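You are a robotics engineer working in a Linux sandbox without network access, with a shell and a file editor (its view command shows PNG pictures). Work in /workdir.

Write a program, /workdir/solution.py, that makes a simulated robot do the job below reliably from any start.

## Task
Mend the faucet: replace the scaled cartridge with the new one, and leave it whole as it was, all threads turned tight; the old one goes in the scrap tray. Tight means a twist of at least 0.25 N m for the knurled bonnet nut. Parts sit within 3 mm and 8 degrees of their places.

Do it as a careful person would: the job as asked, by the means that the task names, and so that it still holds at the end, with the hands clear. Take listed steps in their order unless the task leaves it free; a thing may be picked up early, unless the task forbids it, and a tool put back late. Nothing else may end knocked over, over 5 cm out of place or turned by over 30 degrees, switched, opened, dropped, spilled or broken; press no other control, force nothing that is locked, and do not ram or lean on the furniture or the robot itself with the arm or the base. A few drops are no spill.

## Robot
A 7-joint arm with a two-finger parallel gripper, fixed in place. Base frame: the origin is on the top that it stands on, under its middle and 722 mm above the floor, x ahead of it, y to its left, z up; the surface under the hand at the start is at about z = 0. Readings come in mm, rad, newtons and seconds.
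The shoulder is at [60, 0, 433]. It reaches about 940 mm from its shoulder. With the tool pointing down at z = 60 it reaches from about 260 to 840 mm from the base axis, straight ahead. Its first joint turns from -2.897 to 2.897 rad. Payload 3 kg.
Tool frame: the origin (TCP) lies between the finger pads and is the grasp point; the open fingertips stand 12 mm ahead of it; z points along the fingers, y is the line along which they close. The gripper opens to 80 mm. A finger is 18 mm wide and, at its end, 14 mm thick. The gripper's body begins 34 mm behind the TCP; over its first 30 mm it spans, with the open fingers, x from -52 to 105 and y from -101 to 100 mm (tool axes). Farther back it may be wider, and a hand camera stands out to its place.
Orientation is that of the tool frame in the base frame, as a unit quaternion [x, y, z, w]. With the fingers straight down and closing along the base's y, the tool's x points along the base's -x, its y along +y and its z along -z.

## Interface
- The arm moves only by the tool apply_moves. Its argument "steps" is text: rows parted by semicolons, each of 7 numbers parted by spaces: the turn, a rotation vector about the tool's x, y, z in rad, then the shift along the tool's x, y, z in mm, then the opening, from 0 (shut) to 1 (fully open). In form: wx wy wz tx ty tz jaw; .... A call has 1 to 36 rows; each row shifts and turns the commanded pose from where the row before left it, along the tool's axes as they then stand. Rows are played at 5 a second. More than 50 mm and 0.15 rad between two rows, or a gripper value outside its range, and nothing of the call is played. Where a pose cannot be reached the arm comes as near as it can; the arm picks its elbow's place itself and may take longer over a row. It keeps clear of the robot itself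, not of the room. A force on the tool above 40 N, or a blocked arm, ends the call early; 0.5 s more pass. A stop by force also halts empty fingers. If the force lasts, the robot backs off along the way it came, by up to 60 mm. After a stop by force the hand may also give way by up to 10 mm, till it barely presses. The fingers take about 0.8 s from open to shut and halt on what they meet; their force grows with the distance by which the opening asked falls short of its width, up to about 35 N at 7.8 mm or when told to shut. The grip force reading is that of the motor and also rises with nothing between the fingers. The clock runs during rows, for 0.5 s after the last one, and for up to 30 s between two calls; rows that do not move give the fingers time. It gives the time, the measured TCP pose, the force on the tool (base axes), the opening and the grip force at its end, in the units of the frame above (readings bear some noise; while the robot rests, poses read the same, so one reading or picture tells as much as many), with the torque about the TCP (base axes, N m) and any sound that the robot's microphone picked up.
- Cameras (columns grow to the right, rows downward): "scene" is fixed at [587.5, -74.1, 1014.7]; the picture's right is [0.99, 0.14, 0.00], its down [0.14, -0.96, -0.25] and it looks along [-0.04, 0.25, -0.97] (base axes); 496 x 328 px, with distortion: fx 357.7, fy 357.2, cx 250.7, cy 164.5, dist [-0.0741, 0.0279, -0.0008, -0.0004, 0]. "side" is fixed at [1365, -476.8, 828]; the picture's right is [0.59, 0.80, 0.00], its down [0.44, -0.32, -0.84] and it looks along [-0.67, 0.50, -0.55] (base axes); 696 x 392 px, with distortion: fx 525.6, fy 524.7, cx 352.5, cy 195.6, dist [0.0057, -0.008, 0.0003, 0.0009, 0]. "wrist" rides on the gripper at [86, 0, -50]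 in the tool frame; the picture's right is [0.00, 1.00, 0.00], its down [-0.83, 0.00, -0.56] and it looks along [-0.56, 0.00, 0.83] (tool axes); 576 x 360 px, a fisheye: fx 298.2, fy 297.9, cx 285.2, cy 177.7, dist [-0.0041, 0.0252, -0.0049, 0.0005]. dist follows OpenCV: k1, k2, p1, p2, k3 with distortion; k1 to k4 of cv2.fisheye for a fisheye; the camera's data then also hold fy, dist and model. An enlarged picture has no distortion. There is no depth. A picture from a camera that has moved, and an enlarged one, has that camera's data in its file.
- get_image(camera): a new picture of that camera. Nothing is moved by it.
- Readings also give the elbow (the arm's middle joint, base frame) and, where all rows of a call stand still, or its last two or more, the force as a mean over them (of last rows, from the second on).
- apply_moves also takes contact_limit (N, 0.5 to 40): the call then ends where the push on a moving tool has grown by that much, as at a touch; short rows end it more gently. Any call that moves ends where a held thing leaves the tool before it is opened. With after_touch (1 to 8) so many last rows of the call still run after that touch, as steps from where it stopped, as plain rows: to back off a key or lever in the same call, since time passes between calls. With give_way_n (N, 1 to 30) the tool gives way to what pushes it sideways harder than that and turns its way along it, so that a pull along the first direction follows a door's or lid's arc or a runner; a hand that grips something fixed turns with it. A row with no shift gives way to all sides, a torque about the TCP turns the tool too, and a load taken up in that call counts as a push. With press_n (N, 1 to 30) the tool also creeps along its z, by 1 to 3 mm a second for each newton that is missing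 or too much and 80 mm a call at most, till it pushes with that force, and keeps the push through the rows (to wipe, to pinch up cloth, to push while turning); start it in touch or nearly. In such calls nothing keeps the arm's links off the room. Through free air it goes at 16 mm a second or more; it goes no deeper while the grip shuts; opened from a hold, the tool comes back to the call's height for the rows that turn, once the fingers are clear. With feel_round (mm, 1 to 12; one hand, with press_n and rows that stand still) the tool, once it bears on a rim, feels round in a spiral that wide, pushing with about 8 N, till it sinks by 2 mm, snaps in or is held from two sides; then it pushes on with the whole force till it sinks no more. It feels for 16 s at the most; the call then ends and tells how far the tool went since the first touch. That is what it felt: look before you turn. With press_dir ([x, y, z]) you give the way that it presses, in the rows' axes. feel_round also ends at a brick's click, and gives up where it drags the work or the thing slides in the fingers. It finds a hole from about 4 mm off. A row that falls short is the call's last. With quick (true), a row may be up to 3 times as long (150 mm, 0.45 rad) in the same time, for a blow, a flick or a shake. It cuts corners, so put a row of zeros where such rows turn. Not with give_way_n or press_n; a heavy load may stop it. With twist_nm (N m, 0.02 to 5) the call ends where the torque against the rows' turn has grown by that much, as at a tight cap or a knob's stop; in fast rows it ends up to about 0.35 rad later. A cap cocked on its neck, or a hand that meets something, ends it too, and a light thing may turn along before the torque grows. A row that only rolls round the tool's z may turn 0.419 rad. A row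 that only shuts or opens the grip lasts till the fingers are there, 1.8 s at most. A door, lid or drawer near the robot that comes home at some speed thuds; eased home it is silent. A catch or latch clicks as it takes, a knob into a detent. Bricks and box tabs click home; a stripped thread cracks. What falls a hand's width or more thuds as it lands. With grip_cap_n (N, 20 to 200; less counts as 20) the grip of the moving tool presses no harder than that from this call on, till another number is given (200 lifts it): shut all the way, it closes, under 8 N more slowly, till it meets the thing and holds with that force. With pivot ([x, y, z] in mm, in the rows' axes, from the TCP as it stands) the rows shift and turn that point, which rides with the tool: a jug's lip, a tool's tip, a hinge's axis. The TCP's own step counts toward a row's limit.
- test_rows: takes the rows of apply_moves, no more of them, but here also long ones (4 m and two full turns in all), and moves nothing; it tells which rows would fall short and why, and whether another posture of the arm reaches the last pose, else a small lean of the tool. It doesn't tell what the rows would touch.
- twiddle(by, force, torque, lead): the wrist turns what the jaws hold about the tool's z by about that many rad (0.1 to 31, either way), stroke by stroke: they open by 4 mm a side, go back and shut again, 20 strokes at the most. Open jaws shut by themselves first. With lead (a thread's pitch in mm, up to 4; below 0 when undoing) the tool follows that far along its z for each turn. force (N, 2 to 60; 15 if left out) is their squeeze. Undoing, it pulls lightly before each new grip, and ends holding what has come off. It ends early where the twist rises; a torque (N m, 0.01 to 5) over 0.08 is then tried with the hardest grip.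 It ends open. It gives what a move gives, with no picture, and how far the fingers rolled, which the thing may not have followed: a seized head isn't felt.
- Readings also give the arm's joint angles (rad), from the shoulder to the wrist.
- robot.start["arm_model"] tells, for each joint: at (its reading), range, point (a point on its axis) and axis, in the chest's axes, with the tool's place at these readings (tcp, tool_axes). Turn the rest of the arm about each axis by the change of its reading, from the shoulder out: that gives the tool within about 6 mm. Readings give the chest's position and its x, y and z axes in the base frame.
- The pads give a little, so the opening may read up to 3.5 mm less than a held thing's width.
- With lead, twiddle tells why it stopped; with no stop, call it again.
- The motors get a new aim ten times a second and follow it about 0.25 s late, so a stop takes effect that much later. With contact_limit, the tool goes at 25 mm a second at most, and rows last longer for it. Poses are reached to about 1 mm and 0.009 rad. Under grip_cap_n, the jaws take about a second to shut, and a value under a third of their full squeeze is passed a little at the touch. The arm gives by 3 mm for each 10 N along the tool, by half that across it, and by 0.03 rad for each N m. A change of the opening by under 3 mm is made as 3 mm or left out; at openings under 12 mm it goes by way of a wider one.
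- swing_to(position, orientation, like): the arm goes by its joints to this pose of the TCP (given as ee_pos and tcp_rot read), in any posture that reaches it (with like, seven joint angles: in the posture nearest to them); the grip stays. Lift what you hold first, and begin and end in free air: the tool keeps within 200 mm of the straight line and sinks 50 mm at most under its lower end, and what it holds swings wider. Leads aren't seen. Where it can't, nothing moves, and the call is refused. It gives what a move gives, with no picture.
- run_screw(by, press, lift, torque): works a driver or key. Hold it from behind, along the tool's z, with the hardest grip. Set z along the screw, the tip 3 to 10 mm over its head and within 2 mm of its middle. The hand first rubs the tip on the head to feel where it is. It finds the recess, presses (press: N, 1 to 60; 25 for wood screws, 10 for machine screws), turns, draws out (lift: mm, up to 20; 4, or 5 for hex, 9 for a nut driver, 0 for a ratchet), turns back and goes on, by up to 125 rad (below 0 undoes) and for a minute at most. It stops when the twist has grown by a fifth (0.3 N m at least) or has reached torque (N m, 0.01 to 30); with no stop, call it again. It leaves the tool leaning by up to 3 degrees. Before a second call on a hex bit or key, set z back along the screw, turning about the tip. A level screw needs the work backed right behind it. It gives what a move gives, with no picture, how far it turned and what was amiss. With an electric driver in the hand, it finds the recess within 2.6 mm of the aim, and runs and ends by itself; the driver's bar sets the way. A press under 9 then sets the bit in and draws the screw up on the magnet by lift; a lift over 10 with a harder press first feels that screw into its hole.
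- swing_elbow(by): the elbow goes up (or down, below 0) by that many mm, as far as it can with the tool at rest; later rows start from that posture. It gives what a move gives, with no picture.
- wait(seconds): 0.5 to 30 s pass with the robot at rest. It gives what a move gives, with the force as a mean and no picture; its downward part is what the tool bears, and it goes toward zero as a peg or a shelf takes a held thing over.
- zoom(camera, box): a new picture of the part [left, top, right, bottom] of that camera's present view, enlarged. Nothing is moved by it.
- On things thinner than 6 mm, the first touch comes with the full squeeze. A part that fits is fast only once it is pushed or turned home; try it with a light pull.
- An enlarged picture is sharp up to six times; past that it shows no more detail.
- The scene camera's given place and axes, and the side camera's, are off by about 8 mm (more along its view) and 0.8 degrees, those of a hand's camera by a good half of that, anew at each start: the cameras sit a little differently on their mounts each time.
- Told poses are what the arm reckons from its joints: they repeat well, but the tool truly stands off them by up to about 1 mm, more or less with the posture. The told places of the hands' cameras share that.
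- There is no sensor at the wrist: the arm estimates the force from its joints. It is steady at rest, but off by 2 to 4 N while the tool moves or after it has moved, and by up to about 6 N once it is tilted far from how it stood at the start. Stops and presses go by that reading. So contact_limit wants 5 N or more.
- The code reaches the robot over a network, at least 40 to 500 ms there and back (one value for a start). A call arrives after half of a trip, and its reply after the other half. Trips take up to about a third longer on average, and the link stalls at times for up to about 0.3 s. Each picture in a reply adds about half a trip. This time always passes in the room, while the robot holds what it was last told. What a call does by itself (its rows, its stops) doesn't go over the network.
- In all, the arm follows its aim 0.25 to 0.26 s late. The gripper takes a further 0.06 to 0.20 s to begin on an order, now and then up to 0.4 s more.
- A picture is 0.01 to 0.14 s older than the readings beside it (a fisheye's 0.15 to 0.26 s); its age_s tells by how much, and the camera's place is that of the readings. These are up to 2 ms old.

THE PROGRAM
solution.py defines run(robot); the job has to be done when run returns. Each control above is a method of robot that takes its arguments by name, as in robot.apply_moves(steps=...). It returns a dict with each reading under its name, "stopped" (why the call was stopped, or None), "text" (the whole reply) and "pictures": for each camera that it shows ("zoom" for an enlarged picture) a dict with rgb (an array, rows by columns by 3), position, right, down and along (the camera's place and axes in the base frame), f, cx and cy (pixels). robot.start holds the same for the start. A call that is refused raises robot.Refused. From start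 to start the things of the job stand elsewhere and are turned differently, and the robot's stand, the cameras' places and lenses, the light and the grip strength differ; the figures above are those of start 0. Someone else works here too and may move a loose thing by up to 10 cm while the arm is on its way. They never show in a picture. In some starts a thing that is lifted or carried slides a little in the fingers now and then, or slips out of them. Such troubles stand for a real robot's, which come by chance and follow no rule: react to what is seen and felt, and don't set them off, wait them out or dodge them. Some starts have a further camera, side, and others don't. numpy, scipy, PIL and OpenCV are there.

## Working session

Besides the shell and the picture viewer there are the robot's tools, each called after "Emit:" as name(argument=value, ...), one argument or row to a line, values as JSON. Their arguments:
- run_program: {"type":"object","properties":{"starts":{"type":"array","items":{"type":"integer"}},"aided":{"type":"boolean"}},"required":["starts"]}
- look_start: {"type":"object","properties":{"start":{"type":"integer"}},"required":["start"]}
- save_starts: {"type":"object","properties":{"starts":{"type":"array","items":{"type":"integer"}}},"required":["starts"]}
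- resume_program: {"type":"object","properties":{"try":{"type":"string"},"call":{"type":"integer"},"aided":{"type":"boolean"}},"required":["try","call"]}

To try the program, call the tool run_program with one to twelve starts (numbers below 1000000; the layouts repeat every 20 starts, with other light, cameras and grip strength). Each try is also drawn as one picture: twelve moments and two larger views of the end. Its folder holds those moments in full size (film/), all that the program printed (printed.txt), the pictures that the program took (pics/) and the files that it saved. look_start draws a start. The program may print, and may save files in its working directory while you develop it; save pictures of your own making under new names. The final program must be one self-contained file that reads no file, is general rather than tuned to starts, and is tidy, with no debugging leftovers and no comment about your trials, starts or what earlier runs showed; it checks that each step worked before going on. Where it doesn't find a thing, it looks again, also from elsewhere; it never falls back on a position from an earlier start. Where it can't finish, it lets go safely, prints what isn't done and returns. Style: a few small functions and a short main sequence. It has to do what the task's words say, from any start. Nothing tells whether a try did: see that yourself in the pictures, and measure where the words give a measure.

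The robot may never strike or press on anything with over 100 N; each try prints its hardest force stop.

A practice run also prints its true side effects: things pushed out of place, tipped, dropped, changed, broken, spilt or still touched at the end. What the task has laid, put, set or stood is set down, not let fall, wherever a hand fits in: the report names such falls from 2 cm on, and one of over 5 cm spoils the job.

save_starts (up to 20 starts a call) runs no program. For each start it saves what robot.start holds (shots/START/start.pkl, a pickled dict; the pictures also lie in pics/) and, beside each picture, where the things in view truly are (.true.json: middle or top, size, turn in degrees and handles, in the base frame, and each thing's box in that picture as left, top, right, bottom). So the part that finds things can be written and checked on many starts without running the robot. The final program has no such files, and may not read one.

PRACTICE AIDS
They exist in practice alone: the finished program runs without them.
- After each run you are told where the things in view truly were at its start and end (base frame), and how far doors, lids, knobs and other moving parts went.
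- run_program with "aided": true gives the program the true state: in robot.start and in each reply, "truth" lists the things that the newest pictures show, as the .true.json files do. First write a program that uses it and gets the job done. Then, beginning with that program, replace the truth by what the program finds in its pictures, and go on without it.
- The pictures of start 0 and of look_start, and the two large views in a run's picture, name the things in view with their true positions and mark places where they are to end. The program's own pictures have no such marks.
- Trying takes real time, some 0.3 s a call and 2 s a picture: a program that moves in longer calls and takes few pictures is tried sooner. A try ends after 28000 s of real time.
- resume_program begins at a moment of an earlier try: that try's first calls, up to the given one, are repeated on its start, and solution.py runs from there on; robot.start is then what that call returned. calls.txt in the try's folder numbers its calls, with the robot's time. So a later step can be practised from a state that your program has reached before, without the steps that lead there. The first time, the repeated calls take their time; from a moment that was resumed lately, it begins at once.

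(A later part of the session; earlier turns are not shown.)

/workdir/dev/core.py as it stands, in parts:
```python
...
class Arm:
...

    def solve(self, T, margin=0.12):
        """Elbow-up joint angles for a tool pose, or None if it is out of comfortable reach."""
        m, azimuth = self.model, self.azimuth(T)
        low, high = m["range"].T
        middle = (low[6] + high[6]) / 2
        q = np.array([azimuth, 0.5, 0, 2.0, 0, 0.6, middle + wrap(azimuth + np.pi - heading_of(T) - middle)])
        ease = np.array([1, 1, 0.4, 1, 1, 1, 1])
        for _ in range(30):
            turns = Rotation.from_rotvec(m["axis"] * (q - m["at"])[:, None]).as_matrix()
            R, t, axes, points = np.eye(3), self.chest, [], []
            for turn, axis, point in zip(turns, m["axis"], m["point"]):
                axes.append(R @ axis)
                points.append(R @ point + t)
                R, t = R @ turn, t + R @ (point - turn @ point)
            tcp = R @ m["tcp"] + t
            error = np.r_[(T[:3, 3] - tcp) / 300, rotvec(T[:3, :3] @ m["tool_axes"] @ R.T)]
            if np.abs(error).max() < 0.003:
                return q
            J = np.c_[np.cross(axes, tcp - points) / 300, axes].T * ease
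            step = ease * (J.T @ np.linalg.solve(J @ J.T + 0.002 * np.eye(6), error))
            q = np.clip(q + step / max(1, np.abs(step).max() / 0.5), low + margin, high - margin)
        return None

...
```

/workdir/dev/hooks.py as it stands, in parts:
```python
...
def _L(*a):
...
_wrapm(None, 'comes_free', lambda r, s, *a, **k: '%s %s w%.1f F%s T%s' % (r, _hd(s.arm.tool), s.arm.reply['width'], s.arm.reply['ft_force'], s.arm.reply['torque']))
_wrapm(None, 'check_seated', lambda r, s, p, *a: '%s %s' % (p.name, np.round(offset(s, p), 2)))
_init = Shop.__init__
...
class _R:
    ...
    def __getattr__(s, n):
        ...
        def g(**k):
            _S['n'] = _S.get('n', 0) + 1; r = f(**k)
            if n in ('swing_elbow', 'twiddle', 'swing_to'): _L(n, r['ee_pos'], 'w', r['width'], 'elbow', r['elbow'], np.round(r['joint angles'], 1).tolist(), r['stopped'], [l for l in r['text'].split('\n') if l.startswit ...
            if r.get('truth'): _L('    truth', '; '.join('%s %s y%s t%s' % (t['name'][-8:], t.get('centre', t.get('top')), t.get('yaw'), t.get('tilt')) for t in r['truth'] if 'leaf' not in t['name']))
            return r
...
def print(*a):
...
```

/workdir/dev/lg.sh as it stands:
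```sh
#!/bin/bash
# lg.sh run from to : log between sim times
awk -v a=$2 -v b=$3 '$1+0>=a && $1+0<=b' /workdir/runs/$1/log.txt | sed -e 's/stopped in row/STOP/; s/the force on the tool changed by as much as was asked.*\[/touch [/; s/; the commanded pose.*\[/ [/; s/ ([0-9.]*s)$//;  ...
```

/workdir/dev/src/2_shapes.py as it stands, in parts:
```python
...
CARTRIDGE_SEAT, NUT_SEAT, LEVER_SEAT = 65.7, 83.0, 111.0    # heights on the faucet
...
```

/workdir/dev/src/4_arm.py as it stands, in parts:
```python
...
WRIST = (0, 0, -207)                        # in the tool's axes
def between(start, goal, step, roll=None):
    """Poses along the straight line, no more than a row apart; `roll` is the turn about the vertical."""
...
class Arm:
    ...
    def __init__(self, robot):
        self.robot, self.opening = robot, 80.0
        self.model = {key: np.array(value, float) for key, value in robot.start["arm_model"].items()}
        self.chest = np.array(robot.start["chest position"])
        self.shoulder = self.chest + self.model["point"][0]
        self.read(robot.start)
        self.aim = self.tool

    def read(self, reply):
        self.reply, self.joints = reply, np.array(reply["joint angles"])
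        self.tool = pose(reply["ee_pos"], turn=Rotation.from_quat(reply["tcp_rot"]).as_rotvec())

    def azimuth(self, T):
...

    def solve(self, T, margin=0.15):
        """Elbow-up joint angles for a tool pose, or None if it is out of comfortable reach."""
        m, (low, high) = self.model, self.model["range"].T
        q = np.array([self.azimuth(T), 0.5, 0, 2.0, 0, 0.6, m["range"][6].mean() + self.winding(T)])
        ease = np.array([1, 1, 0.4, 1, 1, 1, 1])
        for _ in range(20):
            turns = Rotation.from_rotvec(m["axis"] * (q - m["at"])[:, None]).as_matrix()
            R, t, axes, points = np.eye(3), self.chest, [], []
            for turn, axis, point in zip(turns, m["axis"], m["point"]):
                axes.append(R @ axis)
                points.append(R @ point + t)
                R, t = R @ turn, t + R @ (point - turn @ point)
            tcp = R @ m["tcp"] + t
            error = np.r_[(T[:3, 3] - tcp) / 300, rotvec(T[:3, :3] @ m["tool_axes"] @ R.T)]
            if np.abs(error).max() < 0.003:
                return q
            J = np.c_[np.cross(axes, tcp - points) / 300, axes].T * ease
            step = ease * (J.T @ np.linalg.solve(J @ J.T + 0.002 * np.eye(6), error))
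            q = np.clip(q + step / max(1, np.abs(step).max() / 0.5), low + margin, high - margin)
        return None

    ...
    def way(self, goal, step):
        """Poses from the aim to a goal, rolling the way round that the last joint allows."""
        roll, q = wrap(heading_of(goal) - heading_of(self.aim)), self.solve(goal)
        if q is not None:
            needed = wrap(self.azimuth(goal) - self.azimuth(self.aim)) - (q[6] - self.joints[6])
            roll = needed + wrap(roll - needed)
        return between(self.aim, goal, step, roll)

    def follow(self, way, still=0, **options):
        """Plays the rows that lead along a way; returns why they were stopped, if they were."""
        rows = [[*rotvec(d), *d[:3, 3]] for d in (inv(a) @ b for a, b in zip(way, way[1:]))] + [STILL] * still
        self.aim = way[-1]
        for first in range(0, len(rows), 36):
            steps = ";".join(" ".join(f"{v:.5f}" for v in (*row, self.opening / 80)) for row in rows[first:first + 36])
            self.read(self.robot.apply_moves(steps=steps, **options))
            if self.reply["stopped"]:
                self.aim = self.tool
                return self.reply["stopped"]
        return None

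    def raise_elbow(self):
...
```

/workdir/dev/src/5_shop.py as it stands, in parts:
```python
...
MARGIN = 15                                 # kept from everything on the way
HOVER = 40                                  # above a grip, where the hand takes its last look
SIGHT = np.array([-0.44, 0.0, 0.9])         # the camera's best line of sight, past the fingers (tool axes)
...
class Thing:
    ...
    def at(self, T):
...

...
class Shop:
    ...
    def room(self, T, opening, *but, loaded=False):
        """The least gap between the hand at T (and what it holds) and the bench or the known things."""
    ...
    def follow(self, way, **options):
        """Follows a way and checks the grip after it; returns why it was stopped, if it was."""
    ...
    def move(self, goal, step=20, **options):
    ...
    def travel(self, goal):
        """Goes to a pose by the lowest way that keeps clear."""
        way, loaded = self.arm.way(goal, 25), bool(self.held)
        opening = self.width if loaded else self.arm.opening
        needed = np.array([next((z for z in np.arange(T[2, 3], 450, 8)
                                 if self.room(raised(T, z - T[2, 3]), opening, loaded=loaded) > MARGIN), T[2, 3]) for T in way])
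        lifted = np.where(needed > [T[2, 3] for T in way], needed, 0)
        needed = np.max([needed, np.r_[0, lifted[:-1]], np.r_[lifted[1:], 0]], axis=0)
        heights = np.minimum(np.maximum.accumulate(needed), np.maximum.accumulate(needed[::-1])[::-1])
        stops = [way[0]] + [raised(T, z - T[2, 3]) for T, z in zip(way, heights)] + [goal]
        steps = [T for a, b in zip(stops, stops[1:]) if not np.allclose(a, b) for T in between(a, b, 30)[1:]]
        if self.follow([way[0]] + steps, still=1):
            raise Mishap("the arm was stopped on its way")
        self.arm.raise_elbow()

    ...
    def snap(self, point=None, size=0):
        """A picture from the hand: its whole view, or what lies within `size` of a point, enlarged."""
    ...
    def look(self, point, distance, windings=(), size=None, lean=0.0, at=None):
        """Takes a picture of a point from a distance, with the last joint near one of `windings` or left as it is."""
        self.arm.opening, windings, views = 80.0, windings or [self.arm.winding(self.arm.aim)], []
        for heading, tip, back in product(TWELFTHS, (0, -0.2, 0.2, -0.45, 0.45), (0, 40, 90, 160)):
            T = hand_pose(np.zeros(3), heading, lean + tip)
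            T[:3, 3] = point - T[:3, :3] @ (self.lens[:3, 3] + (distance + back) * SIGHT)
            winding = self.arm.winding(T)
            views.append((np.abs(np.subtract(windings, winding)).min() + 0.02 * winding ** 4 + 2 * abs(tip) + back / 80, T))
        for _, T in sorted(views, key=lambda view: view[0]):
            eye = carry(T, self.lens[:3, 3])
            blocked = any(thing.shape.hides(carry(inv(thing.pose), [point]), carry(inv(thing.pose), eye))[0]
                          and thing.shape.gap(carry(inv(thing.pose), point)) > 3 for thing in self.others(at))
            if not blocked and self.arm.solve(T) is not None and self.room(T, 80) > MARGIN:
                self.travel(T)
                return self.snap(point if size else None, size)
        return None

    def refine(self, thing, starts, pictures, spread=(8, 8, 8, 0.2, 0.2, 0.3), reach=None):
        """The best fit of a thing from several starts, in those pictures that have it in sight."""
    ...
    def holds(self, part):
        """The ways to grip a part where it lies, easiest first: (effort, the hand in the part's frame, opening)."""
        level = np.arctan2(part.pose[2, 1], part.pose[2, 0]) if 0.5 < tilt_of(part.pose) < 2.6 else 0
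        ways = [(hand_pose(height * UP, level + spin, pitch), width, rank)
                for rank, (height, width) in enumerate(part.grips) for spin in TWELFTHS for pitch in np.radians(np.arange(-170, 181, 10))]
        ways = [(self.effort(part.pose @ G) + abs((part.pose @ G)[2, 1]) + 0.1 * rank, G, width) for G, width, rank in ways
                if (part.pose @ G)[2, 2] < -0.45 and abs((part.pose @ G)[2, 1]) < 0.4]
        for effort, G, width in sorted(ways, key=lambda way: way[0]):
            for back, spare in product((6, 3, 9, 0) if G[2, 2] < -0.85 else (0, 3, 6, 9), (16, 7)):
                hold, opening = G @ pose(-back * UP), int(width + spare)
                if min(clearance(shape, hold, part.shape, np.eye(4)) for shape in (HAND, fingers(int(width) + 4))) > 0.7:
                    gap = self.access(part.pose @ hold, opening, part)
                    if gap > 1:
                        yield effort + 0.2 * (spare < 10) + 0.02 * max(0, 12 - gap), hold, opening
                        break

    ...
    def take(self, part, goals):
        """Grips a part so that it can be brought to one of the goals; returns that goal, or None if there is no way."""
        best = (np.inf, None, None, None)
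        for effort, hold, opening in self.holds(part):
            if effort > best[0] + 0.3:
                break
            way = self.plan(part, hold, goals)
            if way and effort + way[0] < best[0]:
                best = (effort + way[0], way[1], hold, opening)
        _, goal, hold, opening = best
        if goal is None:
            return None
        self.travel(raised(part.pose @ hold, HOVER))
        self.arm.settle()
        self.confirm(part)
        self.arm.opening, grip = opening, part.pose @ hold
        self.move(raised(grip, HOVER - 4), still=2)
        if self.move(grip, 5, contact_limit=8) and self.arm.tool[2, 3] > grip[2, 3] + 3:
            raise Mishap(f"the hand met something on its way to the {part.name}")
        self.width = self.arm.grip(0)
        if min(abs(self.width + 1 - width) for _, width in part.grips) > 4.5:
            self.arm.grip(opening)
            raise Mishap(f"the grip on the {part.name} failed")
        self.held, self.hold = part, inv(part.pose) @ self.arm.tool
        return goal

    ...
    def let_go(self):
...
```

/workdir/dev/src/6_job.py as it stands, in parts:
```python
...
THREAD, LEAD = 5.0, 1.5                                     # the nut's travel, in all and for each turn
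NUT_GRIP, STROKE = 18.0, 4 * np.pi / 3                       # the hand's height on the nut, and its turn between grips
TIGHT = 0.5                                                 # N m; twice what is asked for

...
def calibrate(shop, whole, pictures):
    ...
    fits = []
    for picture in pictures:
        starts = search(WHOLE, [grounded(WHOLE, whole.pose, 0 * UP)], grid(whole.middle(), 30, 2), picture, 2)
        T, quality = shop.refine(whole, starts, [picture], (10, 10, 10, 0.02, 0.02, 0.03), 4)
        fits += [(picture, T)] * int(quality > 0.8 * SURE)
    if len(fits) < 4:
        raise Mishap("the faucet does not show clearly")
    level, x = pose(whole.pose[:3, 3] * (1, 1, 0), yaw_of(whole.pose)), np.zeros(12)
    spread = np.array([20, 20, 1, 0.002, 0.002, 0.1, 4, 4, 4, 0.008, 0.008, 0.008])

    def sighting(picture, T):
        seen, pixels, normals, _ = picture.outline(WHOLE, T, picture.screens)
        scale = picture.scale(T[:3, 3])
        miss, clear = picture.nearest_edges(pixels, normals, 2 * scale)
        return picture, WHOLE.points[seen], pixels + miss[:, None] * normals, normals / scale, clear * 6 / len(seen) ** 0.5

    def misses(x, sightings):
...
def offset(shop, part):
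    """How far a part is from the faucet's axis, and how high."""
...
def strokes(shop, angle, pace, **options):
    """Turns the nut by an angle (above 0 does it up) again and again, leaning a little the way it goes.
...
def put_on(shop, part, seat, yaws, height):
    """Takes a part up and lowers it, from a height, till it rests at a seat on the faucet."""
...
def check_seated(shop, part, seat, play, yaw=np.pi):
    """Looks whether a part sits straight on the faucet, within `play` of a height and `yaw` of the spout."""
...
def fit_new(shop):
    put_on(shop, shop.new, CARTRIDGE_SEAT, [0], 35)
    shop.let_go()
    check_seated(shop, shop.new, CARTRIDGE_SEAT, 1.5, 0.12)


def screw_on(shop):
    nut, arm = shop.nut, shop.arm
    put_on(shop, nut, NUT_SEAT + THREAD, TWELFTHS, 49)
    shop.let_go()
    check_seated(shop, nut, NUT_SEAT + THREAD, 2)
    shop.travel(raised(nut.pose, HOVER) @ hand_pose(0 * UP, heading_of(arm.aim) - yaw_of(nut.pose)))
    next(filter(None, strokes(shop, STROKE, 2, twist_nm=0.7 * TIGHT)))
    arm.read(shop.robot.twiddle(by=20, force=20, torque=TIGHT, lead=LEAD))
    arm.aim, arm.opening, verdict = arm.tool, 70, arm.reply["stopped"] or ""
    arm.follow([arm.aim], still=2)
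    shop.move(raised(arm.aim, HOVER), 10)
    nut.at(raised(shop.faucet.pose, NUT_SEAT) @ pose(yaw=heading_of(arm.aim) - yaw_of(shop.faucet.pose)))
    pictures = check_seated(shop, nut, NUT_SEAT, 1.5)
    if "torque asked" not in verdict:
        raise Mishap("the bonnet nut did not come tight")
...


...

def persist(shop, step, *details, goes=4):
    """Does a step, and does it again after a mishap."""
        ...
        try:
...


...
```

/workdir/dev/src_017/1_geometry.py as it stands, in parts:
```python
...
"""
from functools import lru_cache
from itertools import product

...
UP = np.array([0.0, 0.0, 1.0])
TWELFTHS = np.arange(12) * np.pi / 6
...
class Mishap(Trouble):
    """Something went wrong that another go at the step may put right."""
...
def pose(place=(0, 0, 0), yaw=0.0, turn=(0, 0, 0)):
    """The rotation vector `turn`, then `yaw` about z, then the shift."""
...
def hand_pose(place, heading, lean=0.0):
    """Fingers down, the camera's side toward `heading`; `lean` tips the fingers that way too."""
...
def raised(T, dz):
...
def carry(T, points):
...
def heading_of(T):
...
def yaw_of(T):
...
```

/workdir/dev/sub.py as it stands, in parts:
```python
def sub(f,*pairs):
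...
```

```bash
cd /workdir/dev; cat > e.py <<'E'
exec(open('sub.py').read())
sub('4_arm.py',
'''        self.robot, self.opening = robot, 80.0
''','''        self.robot, self.opening, self.sounds = robot, 80.0, ""
''',
'''        self.reply, self.joints = reply, np.array(reply["joint angles"])
''','''        self.reply, self.joints = reply, np.array(reply["joint angles"])
        self.sounds += "".join(line for line in reply["text"].splitlines() if line.startswith("heard"))
''',
'''    def solve(self, T, margin=0.15):''','''    def solve(self, T, margin=0.12):''',
'''                return q
''','''                return q if abs(q[2]) < 0.9 else None
''',
'''        """Poses from the aim to a goal, rolling the way round that the last joint allows."""''',
'''        """Poses from the aim to a goal, bowing out round the shoulder and rolling as the last joint allows."""''',
'''        return between(self.aim, goal, step, roll)
''','''        way = between(self.aim, goal, step, roll)
        outs = [(carry(T, WRIST) - self.shoulder) * (1, 1, 0) for T in way]
        least = min(norm(outs[0]), norm(outs[-1]), 400)
        return [pose(out * max(0, least / norm(out) - 1)) @ T for out, T in zip(outs, way)]
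''',
'''            if self.reply["stopped"]:
                self.aim = self.tool
                return self.reply["stopped"]
        return None
''','''            if self.reply["stopped"] or "out of reach" in self.reply["text"]:
                self.aim = self.tool
                return self.reply["stopped"] or "out of reach"
        return None

    def swing(self, goal):
        """Goes to a pose by the joints, into an untwisted posture; returns whether it did."""
        try:
            self.read(self.robot.swing_to(position=goal[:3, 3].tolist(), like=self.solve(goal).tolist(),
                                          orientation=Rotation.from_matrix(goal[:3, :3]).as_quat().tolist()))
        except self.robot.Refused:
            return False
        self.aim = self.tool if self.reply["stopped"] else goal
        return not self.reply["stopped"]
''')
sub('5_shop.py',
'''        """Goes to a pose by the lowest way that keeps clear."""
''','''        """Goes to a pose by the lowest way that keeps clear."""
        if not self.held and min(self.arm.aim[2, 3], goal[2, 3]) > ALOFT and self.arm.swing(goal):
            return
''',
'''HOVER = 40 ''','''ALOFT = 345                                 # above this the hand may swing freely
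HOVER = 40 ''',
'''        if self.follow([way[0]] + steps, still=1):
''','''        if self.follow([way[0]] + steps, still=1) or norm((self.arm.tool - goal)[:3, 3]) > 6:
            self.arm.aim = self.arm.tool
''',
'''            if not blocked and self.arm.solve(T) is not None and self.room(T, 80) > MARGIN:
                self.travel(T)
                return self.snap(point if size else None, size)
''','''            if not blocked and self.arm.solve(T, 0.22) is not None and self.room(T, 80) > MARGIN:
                with suppress(Mishap):
                    self.travel(T)
                return self.snap(point if size else None, size)
''',
'''(effort, the hand in the part's frame, opening)."""''','''(effort, the hand in the part's frame, width, opening)."""''',
'''max(0, 12 - gap), hold, opening''','''max(0, 12 - gap), hold, width, opening''',
'''        best = (np.inf, None, None, None)
        for effort, hold, opening in self.holds(part):''','''        best = (np.inf, None, None, None, None)
        for effort, hold, width, opening in self.holds(part):''',
'''way[1], hold, opening)
        _, goal, hold, opening = best''','''way[1], hold, width, opening)
        _, goal, hold, width, opening = best''',
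'''        if min(abs(self.width + 1 - width) for _, width in part.grips) > 4.5:''','''        if abs(self.width - width) > 3.5:''')
sub('1_geometry.py','from functools import lru_cache\n','from contextlib import suppress\nfrom functools import lru_cache\n')
s=open('src/6_job.py').read()
a=s.index('def screw_on('); b=s.index('def persist(')
s=s[:a]+'''def tighten(shop):
    """Turns the nut till it takes the full twist and yields no more."""
    arm = shop.arm
    for _ in range(4):
        arm.read(shop.robot.twiddle(by=20, force=20, torque=TIGHT, lead=LEAD))
        arm.aim, arm.opening = arm.tool, 70
        if abs(arm.reply["fingers rolled"]) < 0.6 and any(sign in (arm.reply["stopped"] or "") for sign in ("torque", "too hard")):
            return
    raise Mishap("the bonnet nut does not come tight")


def screw_on(shop):
    nut, arm = shop.nut, shop.arm
    put_on(shop, nut, NUT_SEAT + THREAD, TWELFTHS, 49)
    shop.let_go()
    check_seated(shop, nut, NUT_SEAT + THREAD, 2)
    shop.travel(raised(nut.pose, HOVER) @ hand_pose(0 * UP, heading_of(arm.aim) - yaw_of(nut.pose)))
    any(islice(strokes(shop, STROKE, 2, twist_nm=TIGHT), int(2 * np.pi * THREAD / LEAD / STROKE - 0.5)))
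    tighten(shop)
    shop.move(raised(arm.aim, HOVER), 10)
    nut.at(raised(shop.faucet.pose, NUT_SEAT) @ pose(yaw=heading_of(arm.aim) - yaw_of(shop.faucet.pose)))
    pictures = check_seated(shop, nut, NUT_SEAT, 1.8)
    shop.new.pose, _ = shop.refine(shop.new, [shop.new.pose], pictures, (0.5, 0.5, 0.5, 0.003, 0.003, 0.1), 2)


def press_on(shop):
    arm, shop.arm.sounds = shop.arm, ""
    put_on(shop, shop.lever, LEVER_SEAT + 1, [yaw_of(inv(shop.faucet.pose) @ shop.new.pose) / 2], 26)
    rest = arm.tool
    for depth in (10, 12, 14, 16, 18, 21):
        if "snap" in arm.sounds or shop.move(raised(rest, -depth), 1.5, still=2):
            break
    shop.move(raised(arm.tool, -0.5), 2)
    shop.let_go()
    check_seated(shop, shop.lever, LEVER_SEAT, 2.5, 0.11)
    if "snap" not in arm.sounds:
        raise Mishap("the lever did not snap home")


'''+s[b:]
s=s.replace("CARTRIDGE_SEAT, 1.5, 0.12)","CARTRIDGE_SEAT, 1.8, 0.08)").replace("TIGHT = 0.5                                                 # N m; twice what is asked for","TIGHT = 0.55                                                # N m; well over what is asked for, as the arm feels it roughly")
s=s.replace("0.1, 4, 4, 4, 0.008","0.1, 4, 4, 8, 0.008").replace("goes=4","goes=6")
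open('src/6_job.py','w').write(s)
sub('1_geometry.py','import product','import islice, product')
sub('/workdir/dev/hooks.py',"if n in ('swing_elbow', 'twiddle', 'swing_to'): _L(n,","if n == 'twiddle' or (n == 'swing_to' and r['stopped']): _L(n, repr(r.get('fingers rolled')),",
"np.round(offset(s, p), 2)","[round(float(v), 2) for v in offset(s, p)]")
E
python3 e.py; ./build.sh hooks
```

```text
1131 solution.py
```

Emit:
run_program(
  starts=[47,48,49,50,51,52,53,54,55,56,57,58],
)

```text
start 47: the program ran to its end; ended at 611 s after 231 calls; force stops 1, the hardest at 40 N; side effects: none; picture: runs/022_start47/film.png
truly, at the start (base frame, mm): new cartridge middle [401.0, 276.0, 32.0], turned -6.0 degrees; knurled bonnet nut middle [329.0, 421.0, 93.0], turned 45.0 degrees; faucet lever middle [352.0, 397.0, 129.0], turned 45.0 degrees; scrap tray top [534.0, 598.0, 4.0], turned 45.0 degrees; faucet leaflet middle [89.0, 558.0, 133.0], turned 51.0 degrees
truly, at the end (base frame, mm): new cartridge middle [330.0, 419.0, 98.0], turned 44.0 degrees; knurled bonnet nut middle [329.0, 421.0, 93.0], turned 52.0 degrees; faucet lever middle [351.0, 396.0, 129.0], turned 43.0 degrees; scaled cartridge middle [535.0, 598.0, 36.0], turned 30.0 degrees; scrap tray top [534.0, 598.0, 4.0], turned 45.0 degrees; faucet leaflet middle [89.0, 558.0, 133.0], turned 51.0 degrees; scrap tray middle [534.0, 598.0, 14.0], turned 45.0 degrees
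Mishap: the bonnet nut slipped in the fingers.
The faucet is mended.

start 48: the program ran to its end; ended at 918 s after 292 calls; force stops 0; side effects: none; picture: runs/022_start48/film.png
truly, at the start (base frame, mm): new cartridge middle [722.0, 193.0, 32.0], turned -31.0 degrees; knurled bonnet nut middle [570.0, 135.0, 93.0], turned -180.0 degrees; faucet lever middle [570.0, 168.0, 129.0], turned 180.0 degrees; scrap tray top [300.0, 155.0, 4.0], turned 180.0 degrees; faucet leaflet middle [521.0, -71.0, 133.0], turned -176.0 degrees; scrap tray middle [300.0, 155.0, 14.0], turned 180.0 degrees
truly, at the end (base frame, mm): new cartridge middle [570.0, 136.0, 98.0], turned -178.0 degrees; knurled bonnet nut middle [570.0, 135.0, 93.0], turned 158.0 degrees; faucet lever middle [569.0, 168.0, 129.0], turned -179.0 degrees; scaled cartridge middle [299.0, 155.0, 36.0], turned -149.0 degrees; scrap tray top [300.0, 155.0, 4.0], turned 180.0 degrees; faucet leaflet middle [521.0, -71.0, 133.0], turned -176.0 degrees
Mishap: the bonnet nut does not come tight.
The faucet is mended.

start 49: the program ran to its end; ended at 1160 s after 367 calls; force stops 0; side effects: none; picture: runs/022_start49/film.png
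truly, at the start (base frame, mm): new cartridge middle [295.0, 376.0, 32.0], turned -174.0 degrees; knurled bonnet nut middle [329.0, 492.0, 93.0], turned 45.0 degrees; faucet lever middle [352.0, 468.0, 129.0], turned 45.0 degrees; scrap tray top [534.0, 668.0, 4.0], turned 45.0 degrees; faucet leaflet middle [102.0, 542.0, 133.0], turned 60.0 degrees
truly, at the end (base frame, mm): new cartridge middle [329.0, 490.0, 98.0], turned 42.0 degrees; knurled bonnet nut middle [329.0, 492.0, 93.0], turned -9.0 degrees; faucet lever middle [351.0, 467.0, 129.0], turned 42.0 degrees; scaled cartridge middle [534.0, 669.0, 36.0], turned 0.0 degrees; scrap tray top [534.0, 668.0, 4.0], turned 45.0 degrees; faucet leaflet middle [102.0, 542.0, 133.0], turned 60.0 degrees; scrap tray middle [534.0, 668.0, 14.0], turned 45.0 degrees
Mishap: the bonnet nut does not come tight.
Mishap: the bonnet nut does not come tight.
The faucet is mended.

start 50: the program ran to its end; ended at 1123 s after 372 calls; force stops 0; side effects: none; picture: runs/022_start50/film.png
truly, at the start (base frame, mm): new cartridge middle [705.0, 153.0, 32.0], turned -93.0 degrees; knurled bonnet nut middle [570.0, 235.0, 93.0], turned -180.0 degrees; faucet lever middle [570.0, 268.0, 129.0], turned 180.0 degrees; scrap tray top [300.0, 255.0, 4.0], turned 180.0 degrees; valve box middle [190.0, 465.0, 25.0], turned -170.0 degrees; scrap tray middle [300.0, 255.0, 14.0], turned 180.0 degrees
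truly, at the end (base frame, mm): new cartridge middle [570.0, 236.0, 98.0], turned -177.0 degrees; knurled bonnet nut middle [570.0, 235.0, 93.0], turned 98.0 degrees; faucet lever middle [569.0, 268.0, 129.0], turned -179.0 degrees; scaled cartridge middle [300.0, 255.0, 36.0], turned -148.0 degrees; scrap tray top [300.0, 255.0, 4.0], turned -180.0 degrees; faucet leaflet middle [433.0, -75.0, 133.0], turned -162.0 degrees
Mishap: the bonnet nut does not come tight.
Mishap: the bonnet nut does not come tight.
The faucet is mended.

start 51: the program ran to its end; ended at 538 s after 222 calls; force stops 0; side effects: none; picture: runs/022_start51/film.png
truly, at the start (base frame, mm): new cartridge middle [86.0, 629.0, 32.0], turned -114.0 degrees; knurled bonnet nut middle [265.0, 570.0, 93.0], turned -90.0 degrees; faucet lever middle [232.0, 570.0, 129.0], turned -90.0 degrees; scrap tray top [245.0, 300.0, 4.0], turned -90.0 degrees; valve box middle [35.0, 190.0, 25.0], turned -80.0 degrees
truly, at the end (base frame, mm): new cartridge middle [264.0, 570.0, 98.0], turned -89.0 degrees; knurled bonnet nut middle [265.0, 570.0, 93.0], turned -148.0 degrees; faucet lever middle [232.0, 570.0, 129.0], turned -90.0 degrees; scaled cartridge middle [244.0, 300.0, 36.0], turned -122.0 degrees; scrap tray top [245.0, 300.0, 4.0], turned -90.0 degrees; scrap tray middle [245.0, 300.0, 14.0], turned -90.0 degrees
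Mishap: the bonnet nut has been moved.
The faucet is mended.

start 52: the program ran to its end; ended at 473 s after 215 calls; force stops 0; side effects: none; picture: runs/022_start52/film.png
truly, at the start (base frame, mm): new cartridge middle [362.0, -327.0, 32.0], turned 136.0 degrees; knurled bonnet nut middle [534.0, -272.0, 93.0], turned 135.0 degrees; faucet lever middle [557.0, -249.0, 129.0], turned 135.0 degrees; scrap tray top [357.0, -67.0, 4.0], turned 135.0 degrees; valve box middle [428.0, 159.0, 25.0], turned 145.0 degrees; scrap tray middle [357.0, -67.0, 14.0], turned 135.0 degrees
truly, at the end (base frame, mm): new cartridge middle [535.0, -271.0, 98.0], turned 138.0 degrees; knurled bonnet nut middle [534.0, -272.0, 93.0], turned 141.0 degrees; faucet lever middle [557.0, -249.0, 129.0], turned 136.0 degrees; scaled cartridge middle [356.0, -65.0, 36.0], turned 178.0 degrees; scrap tray top [357.0, -67.0, 4.0], turned 135.0 degrees; faucet leaflet middle [227.0, -420.0, 133.0], turned 138.0 degrees
The faucet is mended.

start 53: the program ran to its end; ended at 700 s after 305 calls; force stops 1, the hardest at 40 N; side effects: none; picture: runs/022_start53/film.png
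truly, at the start (base frame, mm): new cartridge middle [713.0, 305.0, 32.0], turned -144.0 degrees; knurled bonnet nut middle [520.0, 235.0, 93.0], turned -180.0 degrees; faucet lever middle [520.0, 268.0, 129.0], turned 180.0 degrees; scrap tray top [250.0, 255.0, 4.0], turned 180.0 degrees; valve box middle [140.0, 465.0, 25.0], turned -170.0 degrees; scrap tray middle [250.0, 255.0, 14.0], turned 180.0 degrees
truly, at the end (base frame, mm): new cartridge middle [520.0, 237.0, 98.0], turned -178.0 degrees; knurled bonnet nut middle [520.0, 235.0, 93.0], turned 150.0 degrees; faucet lever middle [318.0, 502.0, 18.0], turned -148.0 degrees; scaled cartridge middle [250.0, 254.0, 36.0], turned -180.0 degrees; scrap tray top [250.0, 255.0, 4.0], turned -180.0 degrees; valve box middle [140.0, 465.0, 25.0], turned -170.0 degrees; scrap tray middle [250.0, 255.0, 14.0], turned -180.0 degrees
Mishap: the arm was stopped on its way.
Mishap: the lever sits askew in the fingers.
Mishap: the lever sits askew in the fingers.
Mishap: the lever sits askew in the fingers.
Mishap: the lever sits askew in the fingers.
Mishap: the lever sits askew in the fingers.
Mishap: the lever sits askew in the fingers.
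Stopped, as the lever sits askew in the fingers. Not done: press the lever on.

start 54: the program ran to its end; ended at 977 s after 327 calls; force stops 0; side effects: none; picture: runs/022_start54/film.png
truly, at the start (base frame, mm): new cartridge middle [492.0, 353.0, 32.0], turned -175.0 degrees; knurled bonnet nut middle [530.0, 265.0, 93.0], turned 0.0 degrees; faucet lever middle [530.0, 232.0, 129.0], turned 0.0 degrees; scrap tray top [800.0, 245.0, 4.0], turned 0.0 degrees; faucet leaflet middle [518.0, 525.0, 133.0], turned -8.0 degrees
truly, at the end (base frame, mm): new cartridge middle [530.0, 263.0, 98.0], turned -1.0 degrees; knurled bonnet nut middle [530.0, 265.0, 93.0], turned -85.0 degrees; faucet lever middle [529.0, 232.0, 129.0], turned -2.0 degrees; scaled cartridge middle [800.0, 243.0, 36.0], turned -31.0 degrees; scrap tray top [800.0, 245.0, 4.0], turned 0.0 degrees; faucet leaflet middle [518.0, 525.0, 133.0], turned -8.0 degrees; scrap tray middle [800.0, 245.0, 14.0], turned 0.0 degrees
Mishap: the new cartridge slipped in the fingers.
Mishap: the bonnet nut does not come tight.
The faucet is mended.

start 55: the program ran to its end; ended at 664 s after 268 calls; force stops 0; side effects: none; picture: runs/022_start55/film.png
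truly, at the start (base frame, mm): new cartridge middle [262.0, 256.0, 32.0], turned 116.0 degrees; knurled bonnet nut middle [329.0, 350.0, 93.0], turned 45.0 degrees; faucet lever middle [352.0, 327.0, 129.0], turned 45.0 degrees; scrap tray top [534.0, 527.0, 4.0], turned 45.0 degrees
truly, at the end (base frame, mm): new cartridge middle [330.0, 349.0, 98.0], turned 43.0 degrees; knurled bonnet nut middle [329.0, 350.0, 93.0], turned 48.0 degrees; faucet lever middle [352.0, 327.0, 129.0], turned 44.0 degrees; scaled cartridge middle [532.0, 527.0, 36.0], turned 32.0 degrees; scrap tray top [534.0, 527.0, 4.0], turned 45.0 degrees; scrap tray middle [534.0, 527.0, 14.0], turned 45.0 degrees; faucet leaflet middle [181.0, 650.0, 133.0], turned 45.0 degrees
Mishap: the new cartridge does not go on.
Mishap: the lever has been moved.
The faucet is mended.

start 56: the program ran to its end; ended at 655 s after 251 calls; force stops 0; side effects: none; picture: runs/022_start56/film.png
truly, at the start (base frame, mm): new cartridge middle [297.0, 659.0, 32.0], turned 90.0 degrees; knurled bonnet nut middle [308.0, 498.0, 93.0], turned -135.0 degrees; faucet lever middle [284.0, 522.0, 129.0], turned -135.0 degrees; scrap tray top [103.0, 322.0, 4.0], turned -135.0 degrees; scrap tray middle [103.0, 322.0, 14.0], turned -135.0 degrees; valve box middle [-124.0, 392.0, 25.0], turned -125.0 degrees
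truly, at the end (base frame, mm): new cartridge middle [307.0, 499.0, 98.0], turned -134.0 degrees; knurled bonnet nut middle [308.0, 498.0, 93.0], turned 172.0 degrees; faucet lever middle [198.0, 515.0, 29.0], turned -55.0 degrees; scaled cartridge middle [103.0, 322.0, 36.0], turned -121.0 degrees; scrap tray top [103.0, 322.0, 4.0], turned -135.0 degrees; scrap tray middle [103.0, 322.0, 14.0], turned -135.0 degrees; faucet leaflet middle [417.0, 324.0, 133.0], turned -134.0 degrees; valve box middle [-124.0, 392.0, 25.0], turned -125.0 degrees
Mishap: the lever slipped in the fingers.
Mishap: the bonnet nut slipped in the fingers.
Mishap: the bonnet nut has been moved.
Mishap: the arm was stopped on its way.
Mishap: the arm was stopped on its way.
Mishap: the arm was stopped on its way.
Mishap: the arm was stopped on its way.
Mishap: the arm was stopped on its way.
Mishap: the arm was stopped on its way.
Stopped, as the arm was stopped on its way. Not done: press the lever on.
Mishap: the arm was stopped on its way.
Mishap: the arm was stopped on its way.
Mishap: the arm was stopped on its way.

start 57: the program ran to its end; ended at 544 s after 227 calls; force stops 1, the hardest at 40 N; side effects: none; picture: runs/022_start57/film.png
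truly, at the start (base frame, mm): new cartridge middle [114.0, 784.0, 32.0], turned -68.0 degrees; knurled bonnet nut middle [265.0, 570.0, 93.0], turned -90.0 degrees; faucet lever middle [232.0, 570.0, 129.0], turned -90.0 degrees; scrap tray top [245.0, 300.0, 4.0], turned -90.0 degrees; valve box middle [35.0, 190.0, 25.0], turned -80.0 degrees; scrap tray middle [245.0, 300.0, 14.0], turned -90.0 degrees
truly, at the end (base frame, mm): new cartridge middle [263.0, 570.0, 98.0], turned -88.0 degrees; knurled bonnet nut middle [265.0, 570.0, 93.0], turned -122.0 degrees; faucet lever middle [232.0, 571.0, 129.0], turned -91.0 degrees; scaled cartridge middle [245.0, 302.0, 36.0], turned -118.0 degrees; scrap tray top [245.0, 300.0, 4.0], turned -90.0 degrees; faucet leaflet middle [482.0, 546.0, 133.0], turned -101.0 degrees; scrap tray middle [245.0, 300.0, 14.0], turned -90.0 degrees
Mishap: the bonnet nut has been moved.
The faucet is mended.

start 58: the program ran to its end; ended at 591 s after 243 calls; force stops 0; side effects: none; picture: runs/022_start58/film.png
truly, at the start (base frame, mm): new cartridge middle [732.0, 188.0, 32.0], turned 125.0 degrees; knurled bonnet nut middle [570.0, 235.0, 93.0], turned -180.0 degrees; faucet lever middle [570.0, 268.0, 129.0], turned 180.0 degrees; scrap tray top [300.0, 255.0, 4.0], turned 180.0 degrees; valve box middle [190.0, 465.0, 25.0], turned -170.0 degrees; scrap tray middle [300.0, 255.0, 14.0], turned 180.0 degrees
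truly, at the end (base frame, mm): new cartridge middle [570.0, 236.0, 98.0], turned 177.0 degrees; knurled bonnet nut middle [570.0, 235.0, 93.0], turned 157.0 degrees; faucet lever middle [571.0, 268.0, 129.0], turned 178.0 degrees; scaled cartridge middle [300.0, 259.0, 36.0], turned -149.0 degrees; scrap tray top [300.0, 255.0, 4.0], turned 180.0 degrees; faucet leaflet middle [599.0, -26.0, 133.0], turned 169.0 degrees
Mishap: the new cartridge does not sit right.
The faucet is mended.
```

```bash
cd /workdir; for s in 47 48 49 50 51 52 53 54 55 56 57 58; do echo "== $s $(grep -h twiddle runs/022_start$s/log.txt | sed -e 's/.*twiddle \([-0-9.]*\) \[[^,]*, [^,]*, \([0-9.]*\)\].*\] \(.*\) \[.fingers.*strokes: \([0-9]*\).*/\1@\2 s\4 \3;/; s/the twist at the wrist rose to the torque asked for/OK/; s/it turns too hard, or the strokes slip, at about/HARD/' | tr '\n' ' ')"; done; grep -h "40 N" runs/022_start*/log.txt | cut -c1-150
```

```text
== 47 2.286@103.9 s3 OK; 2.67@104.4 s4 OK; 0.017@104.4 s2 OK; 
== 48 1.92@102.8 s4 OK; 4.712@104.6 s4 OK; 8.988@107.9 s9 None; 1.484@107.2 s3 OK; 5.969@104.5 s8 None; 1.03@104.0 s4 OK; 0.017@103.8 s2 OK; 
== 49 2.007@102.5 s3 OK; 2.426@103.5 s6 OK; 2.95@114.1 s4 the force on the tool changed by as much as was asked; the commanded pose is now the measured one; 0.0@114.4 s0 the jaws are shut, and hold nothing; 1.99@102.5 s3 OK; 4.712@103.3 s4 OK; 2.269@100.3 s2 the grip shut on nothing; 0.0@100.3 s0 the jaws are shut, and hold nothing; 1.99@102.2 s3 OK; 0.017@101.9 s2 OK; 
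== 50 8.517@104.8 s6 OK; 13.265@110.6 s8 None; 5.323@110.9 s6 OK; 10.996@112.3 s7 OK; 5.463@105.1 s6 OK; 0.716@115.0 s1 the force on the tool changed by as much as was asked; the commanded pose is now the measured one; 0.0@114.8 s0 the jaws are shut, and hold nothing; 0.0@114.8 s0 the jaws are shut, and hold nothing; 1.833@102.4 s3 OK; 0.384@102.5 s2 OK; 
== 51 13.614@106.5 s6 None; 0.017@106.1 s2 OK; 
== 52 3.019@104.0 s5 OK; 0.017@103.8 s2 OK; 
== 53 5.515@103.2 s7 None; 0.017@103.0 s2 OK; 
== 54 6.178@103.8 s6 OK; 17.453@111.1 s6 None; 12.566@113.4 s5 None; 8.36@112.4 s7 None; 11.397@105.1 s9 OK; 0.209@105.0 s2 OK; 
== 55 1.972@104.4 s3 OK; 4.817@104.3 s8 OK; 0.017@104.3 s2 OK; 
== 56 2.321@104.4 s3 OK; 2.112@105.7 s4 OK; 1.1@105.7 s2 OK; 0.017@105.5 s2 OK; 
== 57 3.037@102.9 s5 OK; 5.201@104.9 s6 OK; 0.506@104.2 s2 OK; 
== 58 1.815@103.3 s3 OK; 0.0@103.1 s2 OK; 
 215.0 c75   > {'contact_limit': 6} [179.5, 361.9, 12.8] h-60 l0 w52.0 F [-1.1, -0.5, 1.5] T [0.03, -0.15, 0.04] stopped in row 10: the force on the t
  82.3 c31   > {} [519.4, 232.5, 137.9] h-119 l0 w43.6 F [1.9, 2.3, -0.1] T [-0.17, 0.05, -0.01] stopped in row 2: the force on the tool passed its li
 224.2 c98   > {'contact_limit': 6} [246.3, 302.4, 49.3] h-90 l0 w22.9 F [0.5, -0.5, 0.5] T [0.16, 0.17, 0.03] stopped in row 10: the force on the too
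```

```bash
cd /workdir; grep -ho "heard: [a-z ,]*" runs/022_start*/log.txt | sort | uniq -c; for s in 48 54 58; do grep -n "twist_nm\|twiddle" runs/022_start$s/log.txt | head -6 | cut -c1-135; done
cat > solution.py <<'E'
import numpy as np
from scipy.spatial.transform import Rotation
def run(robot):
    def go(rows,**k):
        return robot.apply_moves(steps=";".join(" ".join(map(str,r)) for r in rows),**k)
    def hd(r):
        M=Rotation.from_quat(r['tcp_rot']).as_matrix(); return np.arctan2(M[1,0],M[0,0])
    S=lambda j,n:[[0,0,0,0,0,0,j]]*n
    go(S(.8,2)); go([[0,0,-.349,0,0,-.1,.8]]*12+S(.8,1)); r=go(S(0,3)); h0=hd(r)
    out=[]
    r=go([[0,0,.2,0,0,0.05,0]]*6+S(0,3))
    for k in range(30):
        r=go([[0,0,.07,0,0,0,0]]+S(0,3))
        out.append('%.2f:%.2f/%.1f'%((h0-hd(r))%(2*np.pi),r['torque'][2],r['width'])+('!' if 'heard' in r['text'] else ''))
    print(' '.join(out), r['grip_force'])
E
```

```text
     12 heard: pop
     10 heard: snap
      1 heard: thud
134: 375.1 c165   > {'twist_nm': 0.55} [569.9, 134.7, 100.1] h120 l0 w52.0 F [2.6, -2.7, 0.4] T [0.08, -0.03, -0.07]  []
135: 387.3 c169   > {'twist_nm': 0.55} [569.4, 135.1, 101.3] h120 l-0 w52.0 F [2.4, -4.5, -0.5] T [0.26, -0.01, -0.12]  []
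136: 399.7 c173   > {'twist_nm': 0.55} [569.8, 135.1, 102.4] h120 l-0 w52.0 F [1.0, -3.4, -0.5] T [0.1, -0.19, -0.1]  []
137: 412.2 c177   > {'twist_nm': 0.55} [569.9, 134.7, 103.6] h120 l-0 w52.0 F [1.1, -4.2, 0.3] T [0.43, -0.29, -0.06]  []
138: 412.2 c178 twiddle 1.92 [569.5, 135.1, 102.8] w 66.0 elbow [309.7, -3.9, 642.9] [-0.1, 0.6, 0.3, 2.2, -0.5, 0.4, -1.3] the twist a
139: 444.6 c179 twiddle 4.712 [569.7, 134.9, 104.6] w 66.3 elbow [296.0, 56.0, 652.1] [0.2, 0.6, 0.0, 2.2, -0.0, 0.3, 0.1] the twist at
170: 398.2 c206   > {'twist_nm': 0.55} [529.3, 266.4, 99.6] h121 l-0 w52.0 F [-2.5, 3.2, -1.6] T [0.26, 0.12, -0.03]  []
171: 410.3 c210   > {'twist_nm': 0.55} [529.0, 266.7, 100.7] h121 l-0 w52.0 F [-4.0, 4.7, 1.1] T [0.0, -0.17, 0.06]  []
172: 422.8 c214   > {'twist_nm': 0.55} [528.9, 266.9, 102.1] h121 l0 w52.0 F [-5.9, 5.2, 0.1] T [0.06, -0.39, 0.15]  []
173: 435.5 c218   > {'twist_nm': 0.55} [529.1, 266.8, 103.3] h121 l0 w52.0 F [-4.4, 6.3, -0.1] T [0.15, -0.29, 0.01]  []
174: 435.5 c219 twiddle 6.178 [530.2, 265.4, 103.8] w 66.0 elbow [315.1, 40.1, 632.8] [0.0, 0.7, 0.4, 2.2, -0.6, 0.4, -2.0] the twist a
175: 487.6 c220 twiddle 17.453 [528.9, 265.5, 111.1] w 67.2 elbow [230.9, 183.8, 641.9] [0.9, 0.6, -0.4, 2.2, 0.6, 0.4, 2.0] None ['fin
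162: 443.0 c193   > {'twist_nm': 0.55} [571.0, 233.8, 100.1] h119 l0 w52.2 F [8.6, -4.7, 1.5] T [-0.01, -0.29, -0.15]  []
163: 457.7 c197   > {'twist_nm': 0.55} [571.0, 233.8, 101.5] h119 l-0 w52.0 F [8.3, -4.6, 2.2] T [-0.24, -0.21, -0.08]  []
164: 471.1 c201   > {'twist_nm': 0.55} [571.0, 233.8, 102.5] h119 l0 w52.0 F [7.9, -5.0, 0.1] T [-0.16, 0.01, -0.02]  []
165: 484.9 c205   > {'twist_nm': 0.55} [571.2, 233.6, 103.6] h119 l0 w52.0 F [6.7, -3.5, 1.8] T [-0.19, -0.13, -0.01]  []
166: 484.9 c206 twiddle 1.815 [570.3, 235.3, 103.3] w 66.0 elbow [286.0, 120.1, 636.1] [0.5, 0.6, -0.1, 2.1, 0.1, 0.4, -0.6] the twist 
167: 508.3 c207 twiddle 0.0 [570.3, 235.5, 103.1] w 66.0 elbow [286.0, 121.0, 636.0] [0.5, 0.6, -0.1, 2.1, 0.1, 0.4, -0.5] the twist at
```

```bash
cd /workdir; sed -i 's/\[0,0,-.349,0,0,-.1,.8\]/[0,0,-.349,0,0,.4,.8]/' solution.py
```

```text
(no output)
```

Emit:
resume_program(
  try="runs/022_start54",
  call=218,
)

```text
start 54: the program ran to its end; ended at 485 s after 34 calls; force stops 0; side effects: wj bonnet is still touched; picture: runs/023_start54/film.png
truly, at the start (base frame, mm): new cartridge middle [492.0, 353.0, 32.0], turned -175.0 degrees; knurled bonnet nut middle [530.0, 265.0, 93.0], turned 0.0 degrees; faucet lever middle [530.0, 232.0, 129.0], turned 0.0 degrees; scrap tray top [800.0, 245.0, 4.0], turned 0.0 degrees; faucet leaflet middle [518.0, 525.0, 133.0], turned -8.0 degrees
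truly, at the end (base frame, mm): new cartridge middle [530.0, 263.0, 98.0], turned 0.0 degrees; knurled bonnet nut middle [530.0, 265.0, 93.0], turned -28.0 degrees; faucet lever middle [529.0, -8.0, 18.0], turned -1.0 degrees; scaled cartridge middle [800.0, 243.0, 36.0], turned -31.0 degrees; scrap tray top [800.0, 245.0, 4.0], turned 0.0 degrees; faucet leaflet middle [518.0, 525.0, 133.0], turned -8.0 degrees; scrap tray middle [800.0, 245.0, 14.0], turned 0.0 degrees; valve box middle [910.0, 35.0, 25.0], turned 10.0 degrees
1.28:0.10/52.0 1.35:0.11/52.0 1.41:0.09/52.0 1.48:0.19/52.0 1.56:0.00/52.0 1.63:0.07/52.0 1.69:0.18/52.0 1.76:0.15/52.0 1.83:0.03/52.0 1.90:0.07/52.0 1.97:0.08/52.0 2.04:-0.05/52.0 2.10:0.50/52.0 2.17:0.66/52.0 2.23:0.61/52.0 2.29:0.70/52.0 2.36:0.94/52.6 2.44:0.58/53.2 2.52:0.77/53.6 2.59:0.44/53.6 2.67:0.13/53.2 2.74:-0.02/52.8 2.81:0.20/52.0 2.85:0.99/52.0 2.92:1.03/52.8 3.00:0.75/53.2 3.08:0.50/53.6 3.15:0.14/53.6 3.22:0.43/53.2 3.30:-0.27/52.6 41.7
```

```bash
cd /workdir; dev/lg.sh 022_start53 74 100 175; grep -B2 "askew" runs/022_start53/log.txt | grep refine | cut -c1-100; grep -A1 "take lever" runs/022_start53/log.txt | grep take | cut -c1-150; echo; dev/lg.sh 022_start57 222 232 230;  grep "40 N" runs/022_start47/log.txt | cut -c1-330; grep "40 N" runs/022_start57/log.txt | cut -c1-330
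```

```text
  77.1 c28   > {'contact_limit': 8} [521.7, 234.1, 126.8] h-119 l0 w60.1 F [-0.2, 1.3, 3.3] T [-0.06, -0.09, 0.15]  []
  79.0 c29 take lever w43.6 hold [0.9, -0.9, 14.8] h60 l-0 hand [520.2, 234.9, 127.2] h-119 l-0 goal [341.7, 474.5, 0.0] y-150.0 t0.0
  82.3 c31   > {} [519.4, 232.5, 137.9] h-119 l0 w43.6 F [1.9, 2.3, -0.1] T [-0.17, 0.05, -0.01] STOP 2: the force on the tool passed its limit at 40 N (the readings are from 
  82.3 c31 PRINT Mishap: the arm was stopped on its way.
  87.8 c33 travel [340.4, 474.7, 54.8] h-90 l-0 q[0.9, 0.8, 0.1, 2.1, -0.2, 0.3, -0.4]
  91.3 c34   > {'contact_limit': 6} [340.1, 474.9, 25.2] h-90 l-0 w43.6 F [2.2, 0.7, 1.4] T [-0.02, 0.15, 0.07] STOP 14: touch []
  98.2 c37 travel [515.3, 225.1, 241.0] h-120 l0 q[0.5, 0.2, 0.0, 2.4, -0.0, 0.6, -0.6]
  98.2 c38 refine bonnet nut n1 p1 [521.8, 233.3, 85.0] y174.3 t0.6 q0.63
  98.2 c38 refine bonnet nut n8 p1 [556.6, 231.2, 39.2] y133.8 t87.9 q0.55
  98.2 c38 spot bonnet nut
 488.0 c199 refine lever n3 p1 [523.0, 234.4, 140.7] y179.8 t0.4 q0.26 (0.1s)
 528.3 c220 refine lever n3 p1 [522.4, 234.3, 130.3] y-179.0 t0.3 q0.15 (0.1s)
 567.3 c240 refine lever n3 p1 [521.9, 233.8, 130.1] y-179.5 t0.4 q0.18 (0.1s)
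 605.5 c259 refine lever n3 p1 [521.2, 234.1, 140.1] y179.8 t0.2 q0.26 (0.1s)
 643.7 c278 refine lever n3 p1 [522.3, 234.2, 139.4] y-180.0 t0.5 q0.25 (0.1s)
 684.1 c299 refine lever n3 p1 [521.8, 235.3, 130.6] y-179.7 t0.2 q0.16 (0.1s)
  79.0 c29 take lever w43.6 hold [0.9, -0.9, 14.8] h60 l-0 hand [520.2, 234.9, 127.2] h-119 l-0 goal [341.7, 474.5, 0.0] y-150.0 t0.0 (1.4s)
 479.4 c194 take lever w43.9 hold [0.2, -0.5, 15.3] h60 l-0 hand [341.0, 478.2, 14.1] h-92 l-0 goal [521.7, 234.5, 112.4] y-180.0 t0.0 (0.8s)
 519.9 c215 take lever w43.9 hold [-0.7, -0.6, 14.7] h60 l0 hand [343.9, 476.7, 13.1] h-89 l0 goal [521.7, 234.5, 112.4] y-180.0 t0.0 (0.8s)
 558.9 c235 take lever w43.9 hold [-0.4, 0.0, 15.7] h60 l-0 hand [344.0, 474.9, 14.4] h-90 l-0 goal [521.7, 234.5, 112.4] y-180.0 t0.0 (0.8s)
 597.1 c254 take lever w43.9 hold [1.1, 0.1, 14.7] h60 l0 hand [342.4, 475.8, 12.8] h-89 l0 goal [521.7, 234.5, 112.4] y-180.0 t0.0 (0.8s)
 637.4 c275 take lever w43.9 hold [0.4, 0.0, 15.1] h60 l0 hand [341.5, 473.6, 14.0] h-90 l-0 goal [521.7, 234.5, 112.4] y-180.0 t0.0 (0.8s)
 674.6 c293 take lever w43.6 hold [-0.6, 0.1, 15.2] h60 l-0 hand [342.1, 473.9, 14.9] h-90 l-0 goal [521.7, 234.5, 112.4] y-180.0 t0.0 (0.8s)

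 224.2 c98   > {'contact_limit': 6} [246.3, 302.4, 49.3] h-90 l0 w22.9 F [0.5, -0.5, 0.5] T [0.16, 0.17, 0.03] STOP 10: the force on the tool passed its limit at 40 N (the readings are from after the stop); the  []
 229.1 c101 travel [247.7, 313.6, 194.9] h-90 l11 q[1.9, 0.1, -0.9, 2.7, -0.0, 0.5, -0.5]
 229.1 c102 refine scaled cartridge n1 p1 [246.7, 302.1, 5.1] y-118.5 t0.1 q0.78
 215.0 c75   > {'contact_limit': 6} [179.5, 361.9, 12.8] h-60 l0 w52.0 F [-1.1, -0.5, 1.5] T [0.03, -0.15, 0.04] stopped in row 10: the force on the tool passed its limit at 40 N (the readings are from after the stop); the  []
 224.2 c98   > {'contact_limit': 6} [246.3, 302.4, 49.3] h-90 l0 w22.9 F [0.5, -0.5, 0.5] T [0.16, 0.17, 0.03] stopped in row 10: the force on the tool passed its limit at 40 N (the readings are from after the stop); the  []
```

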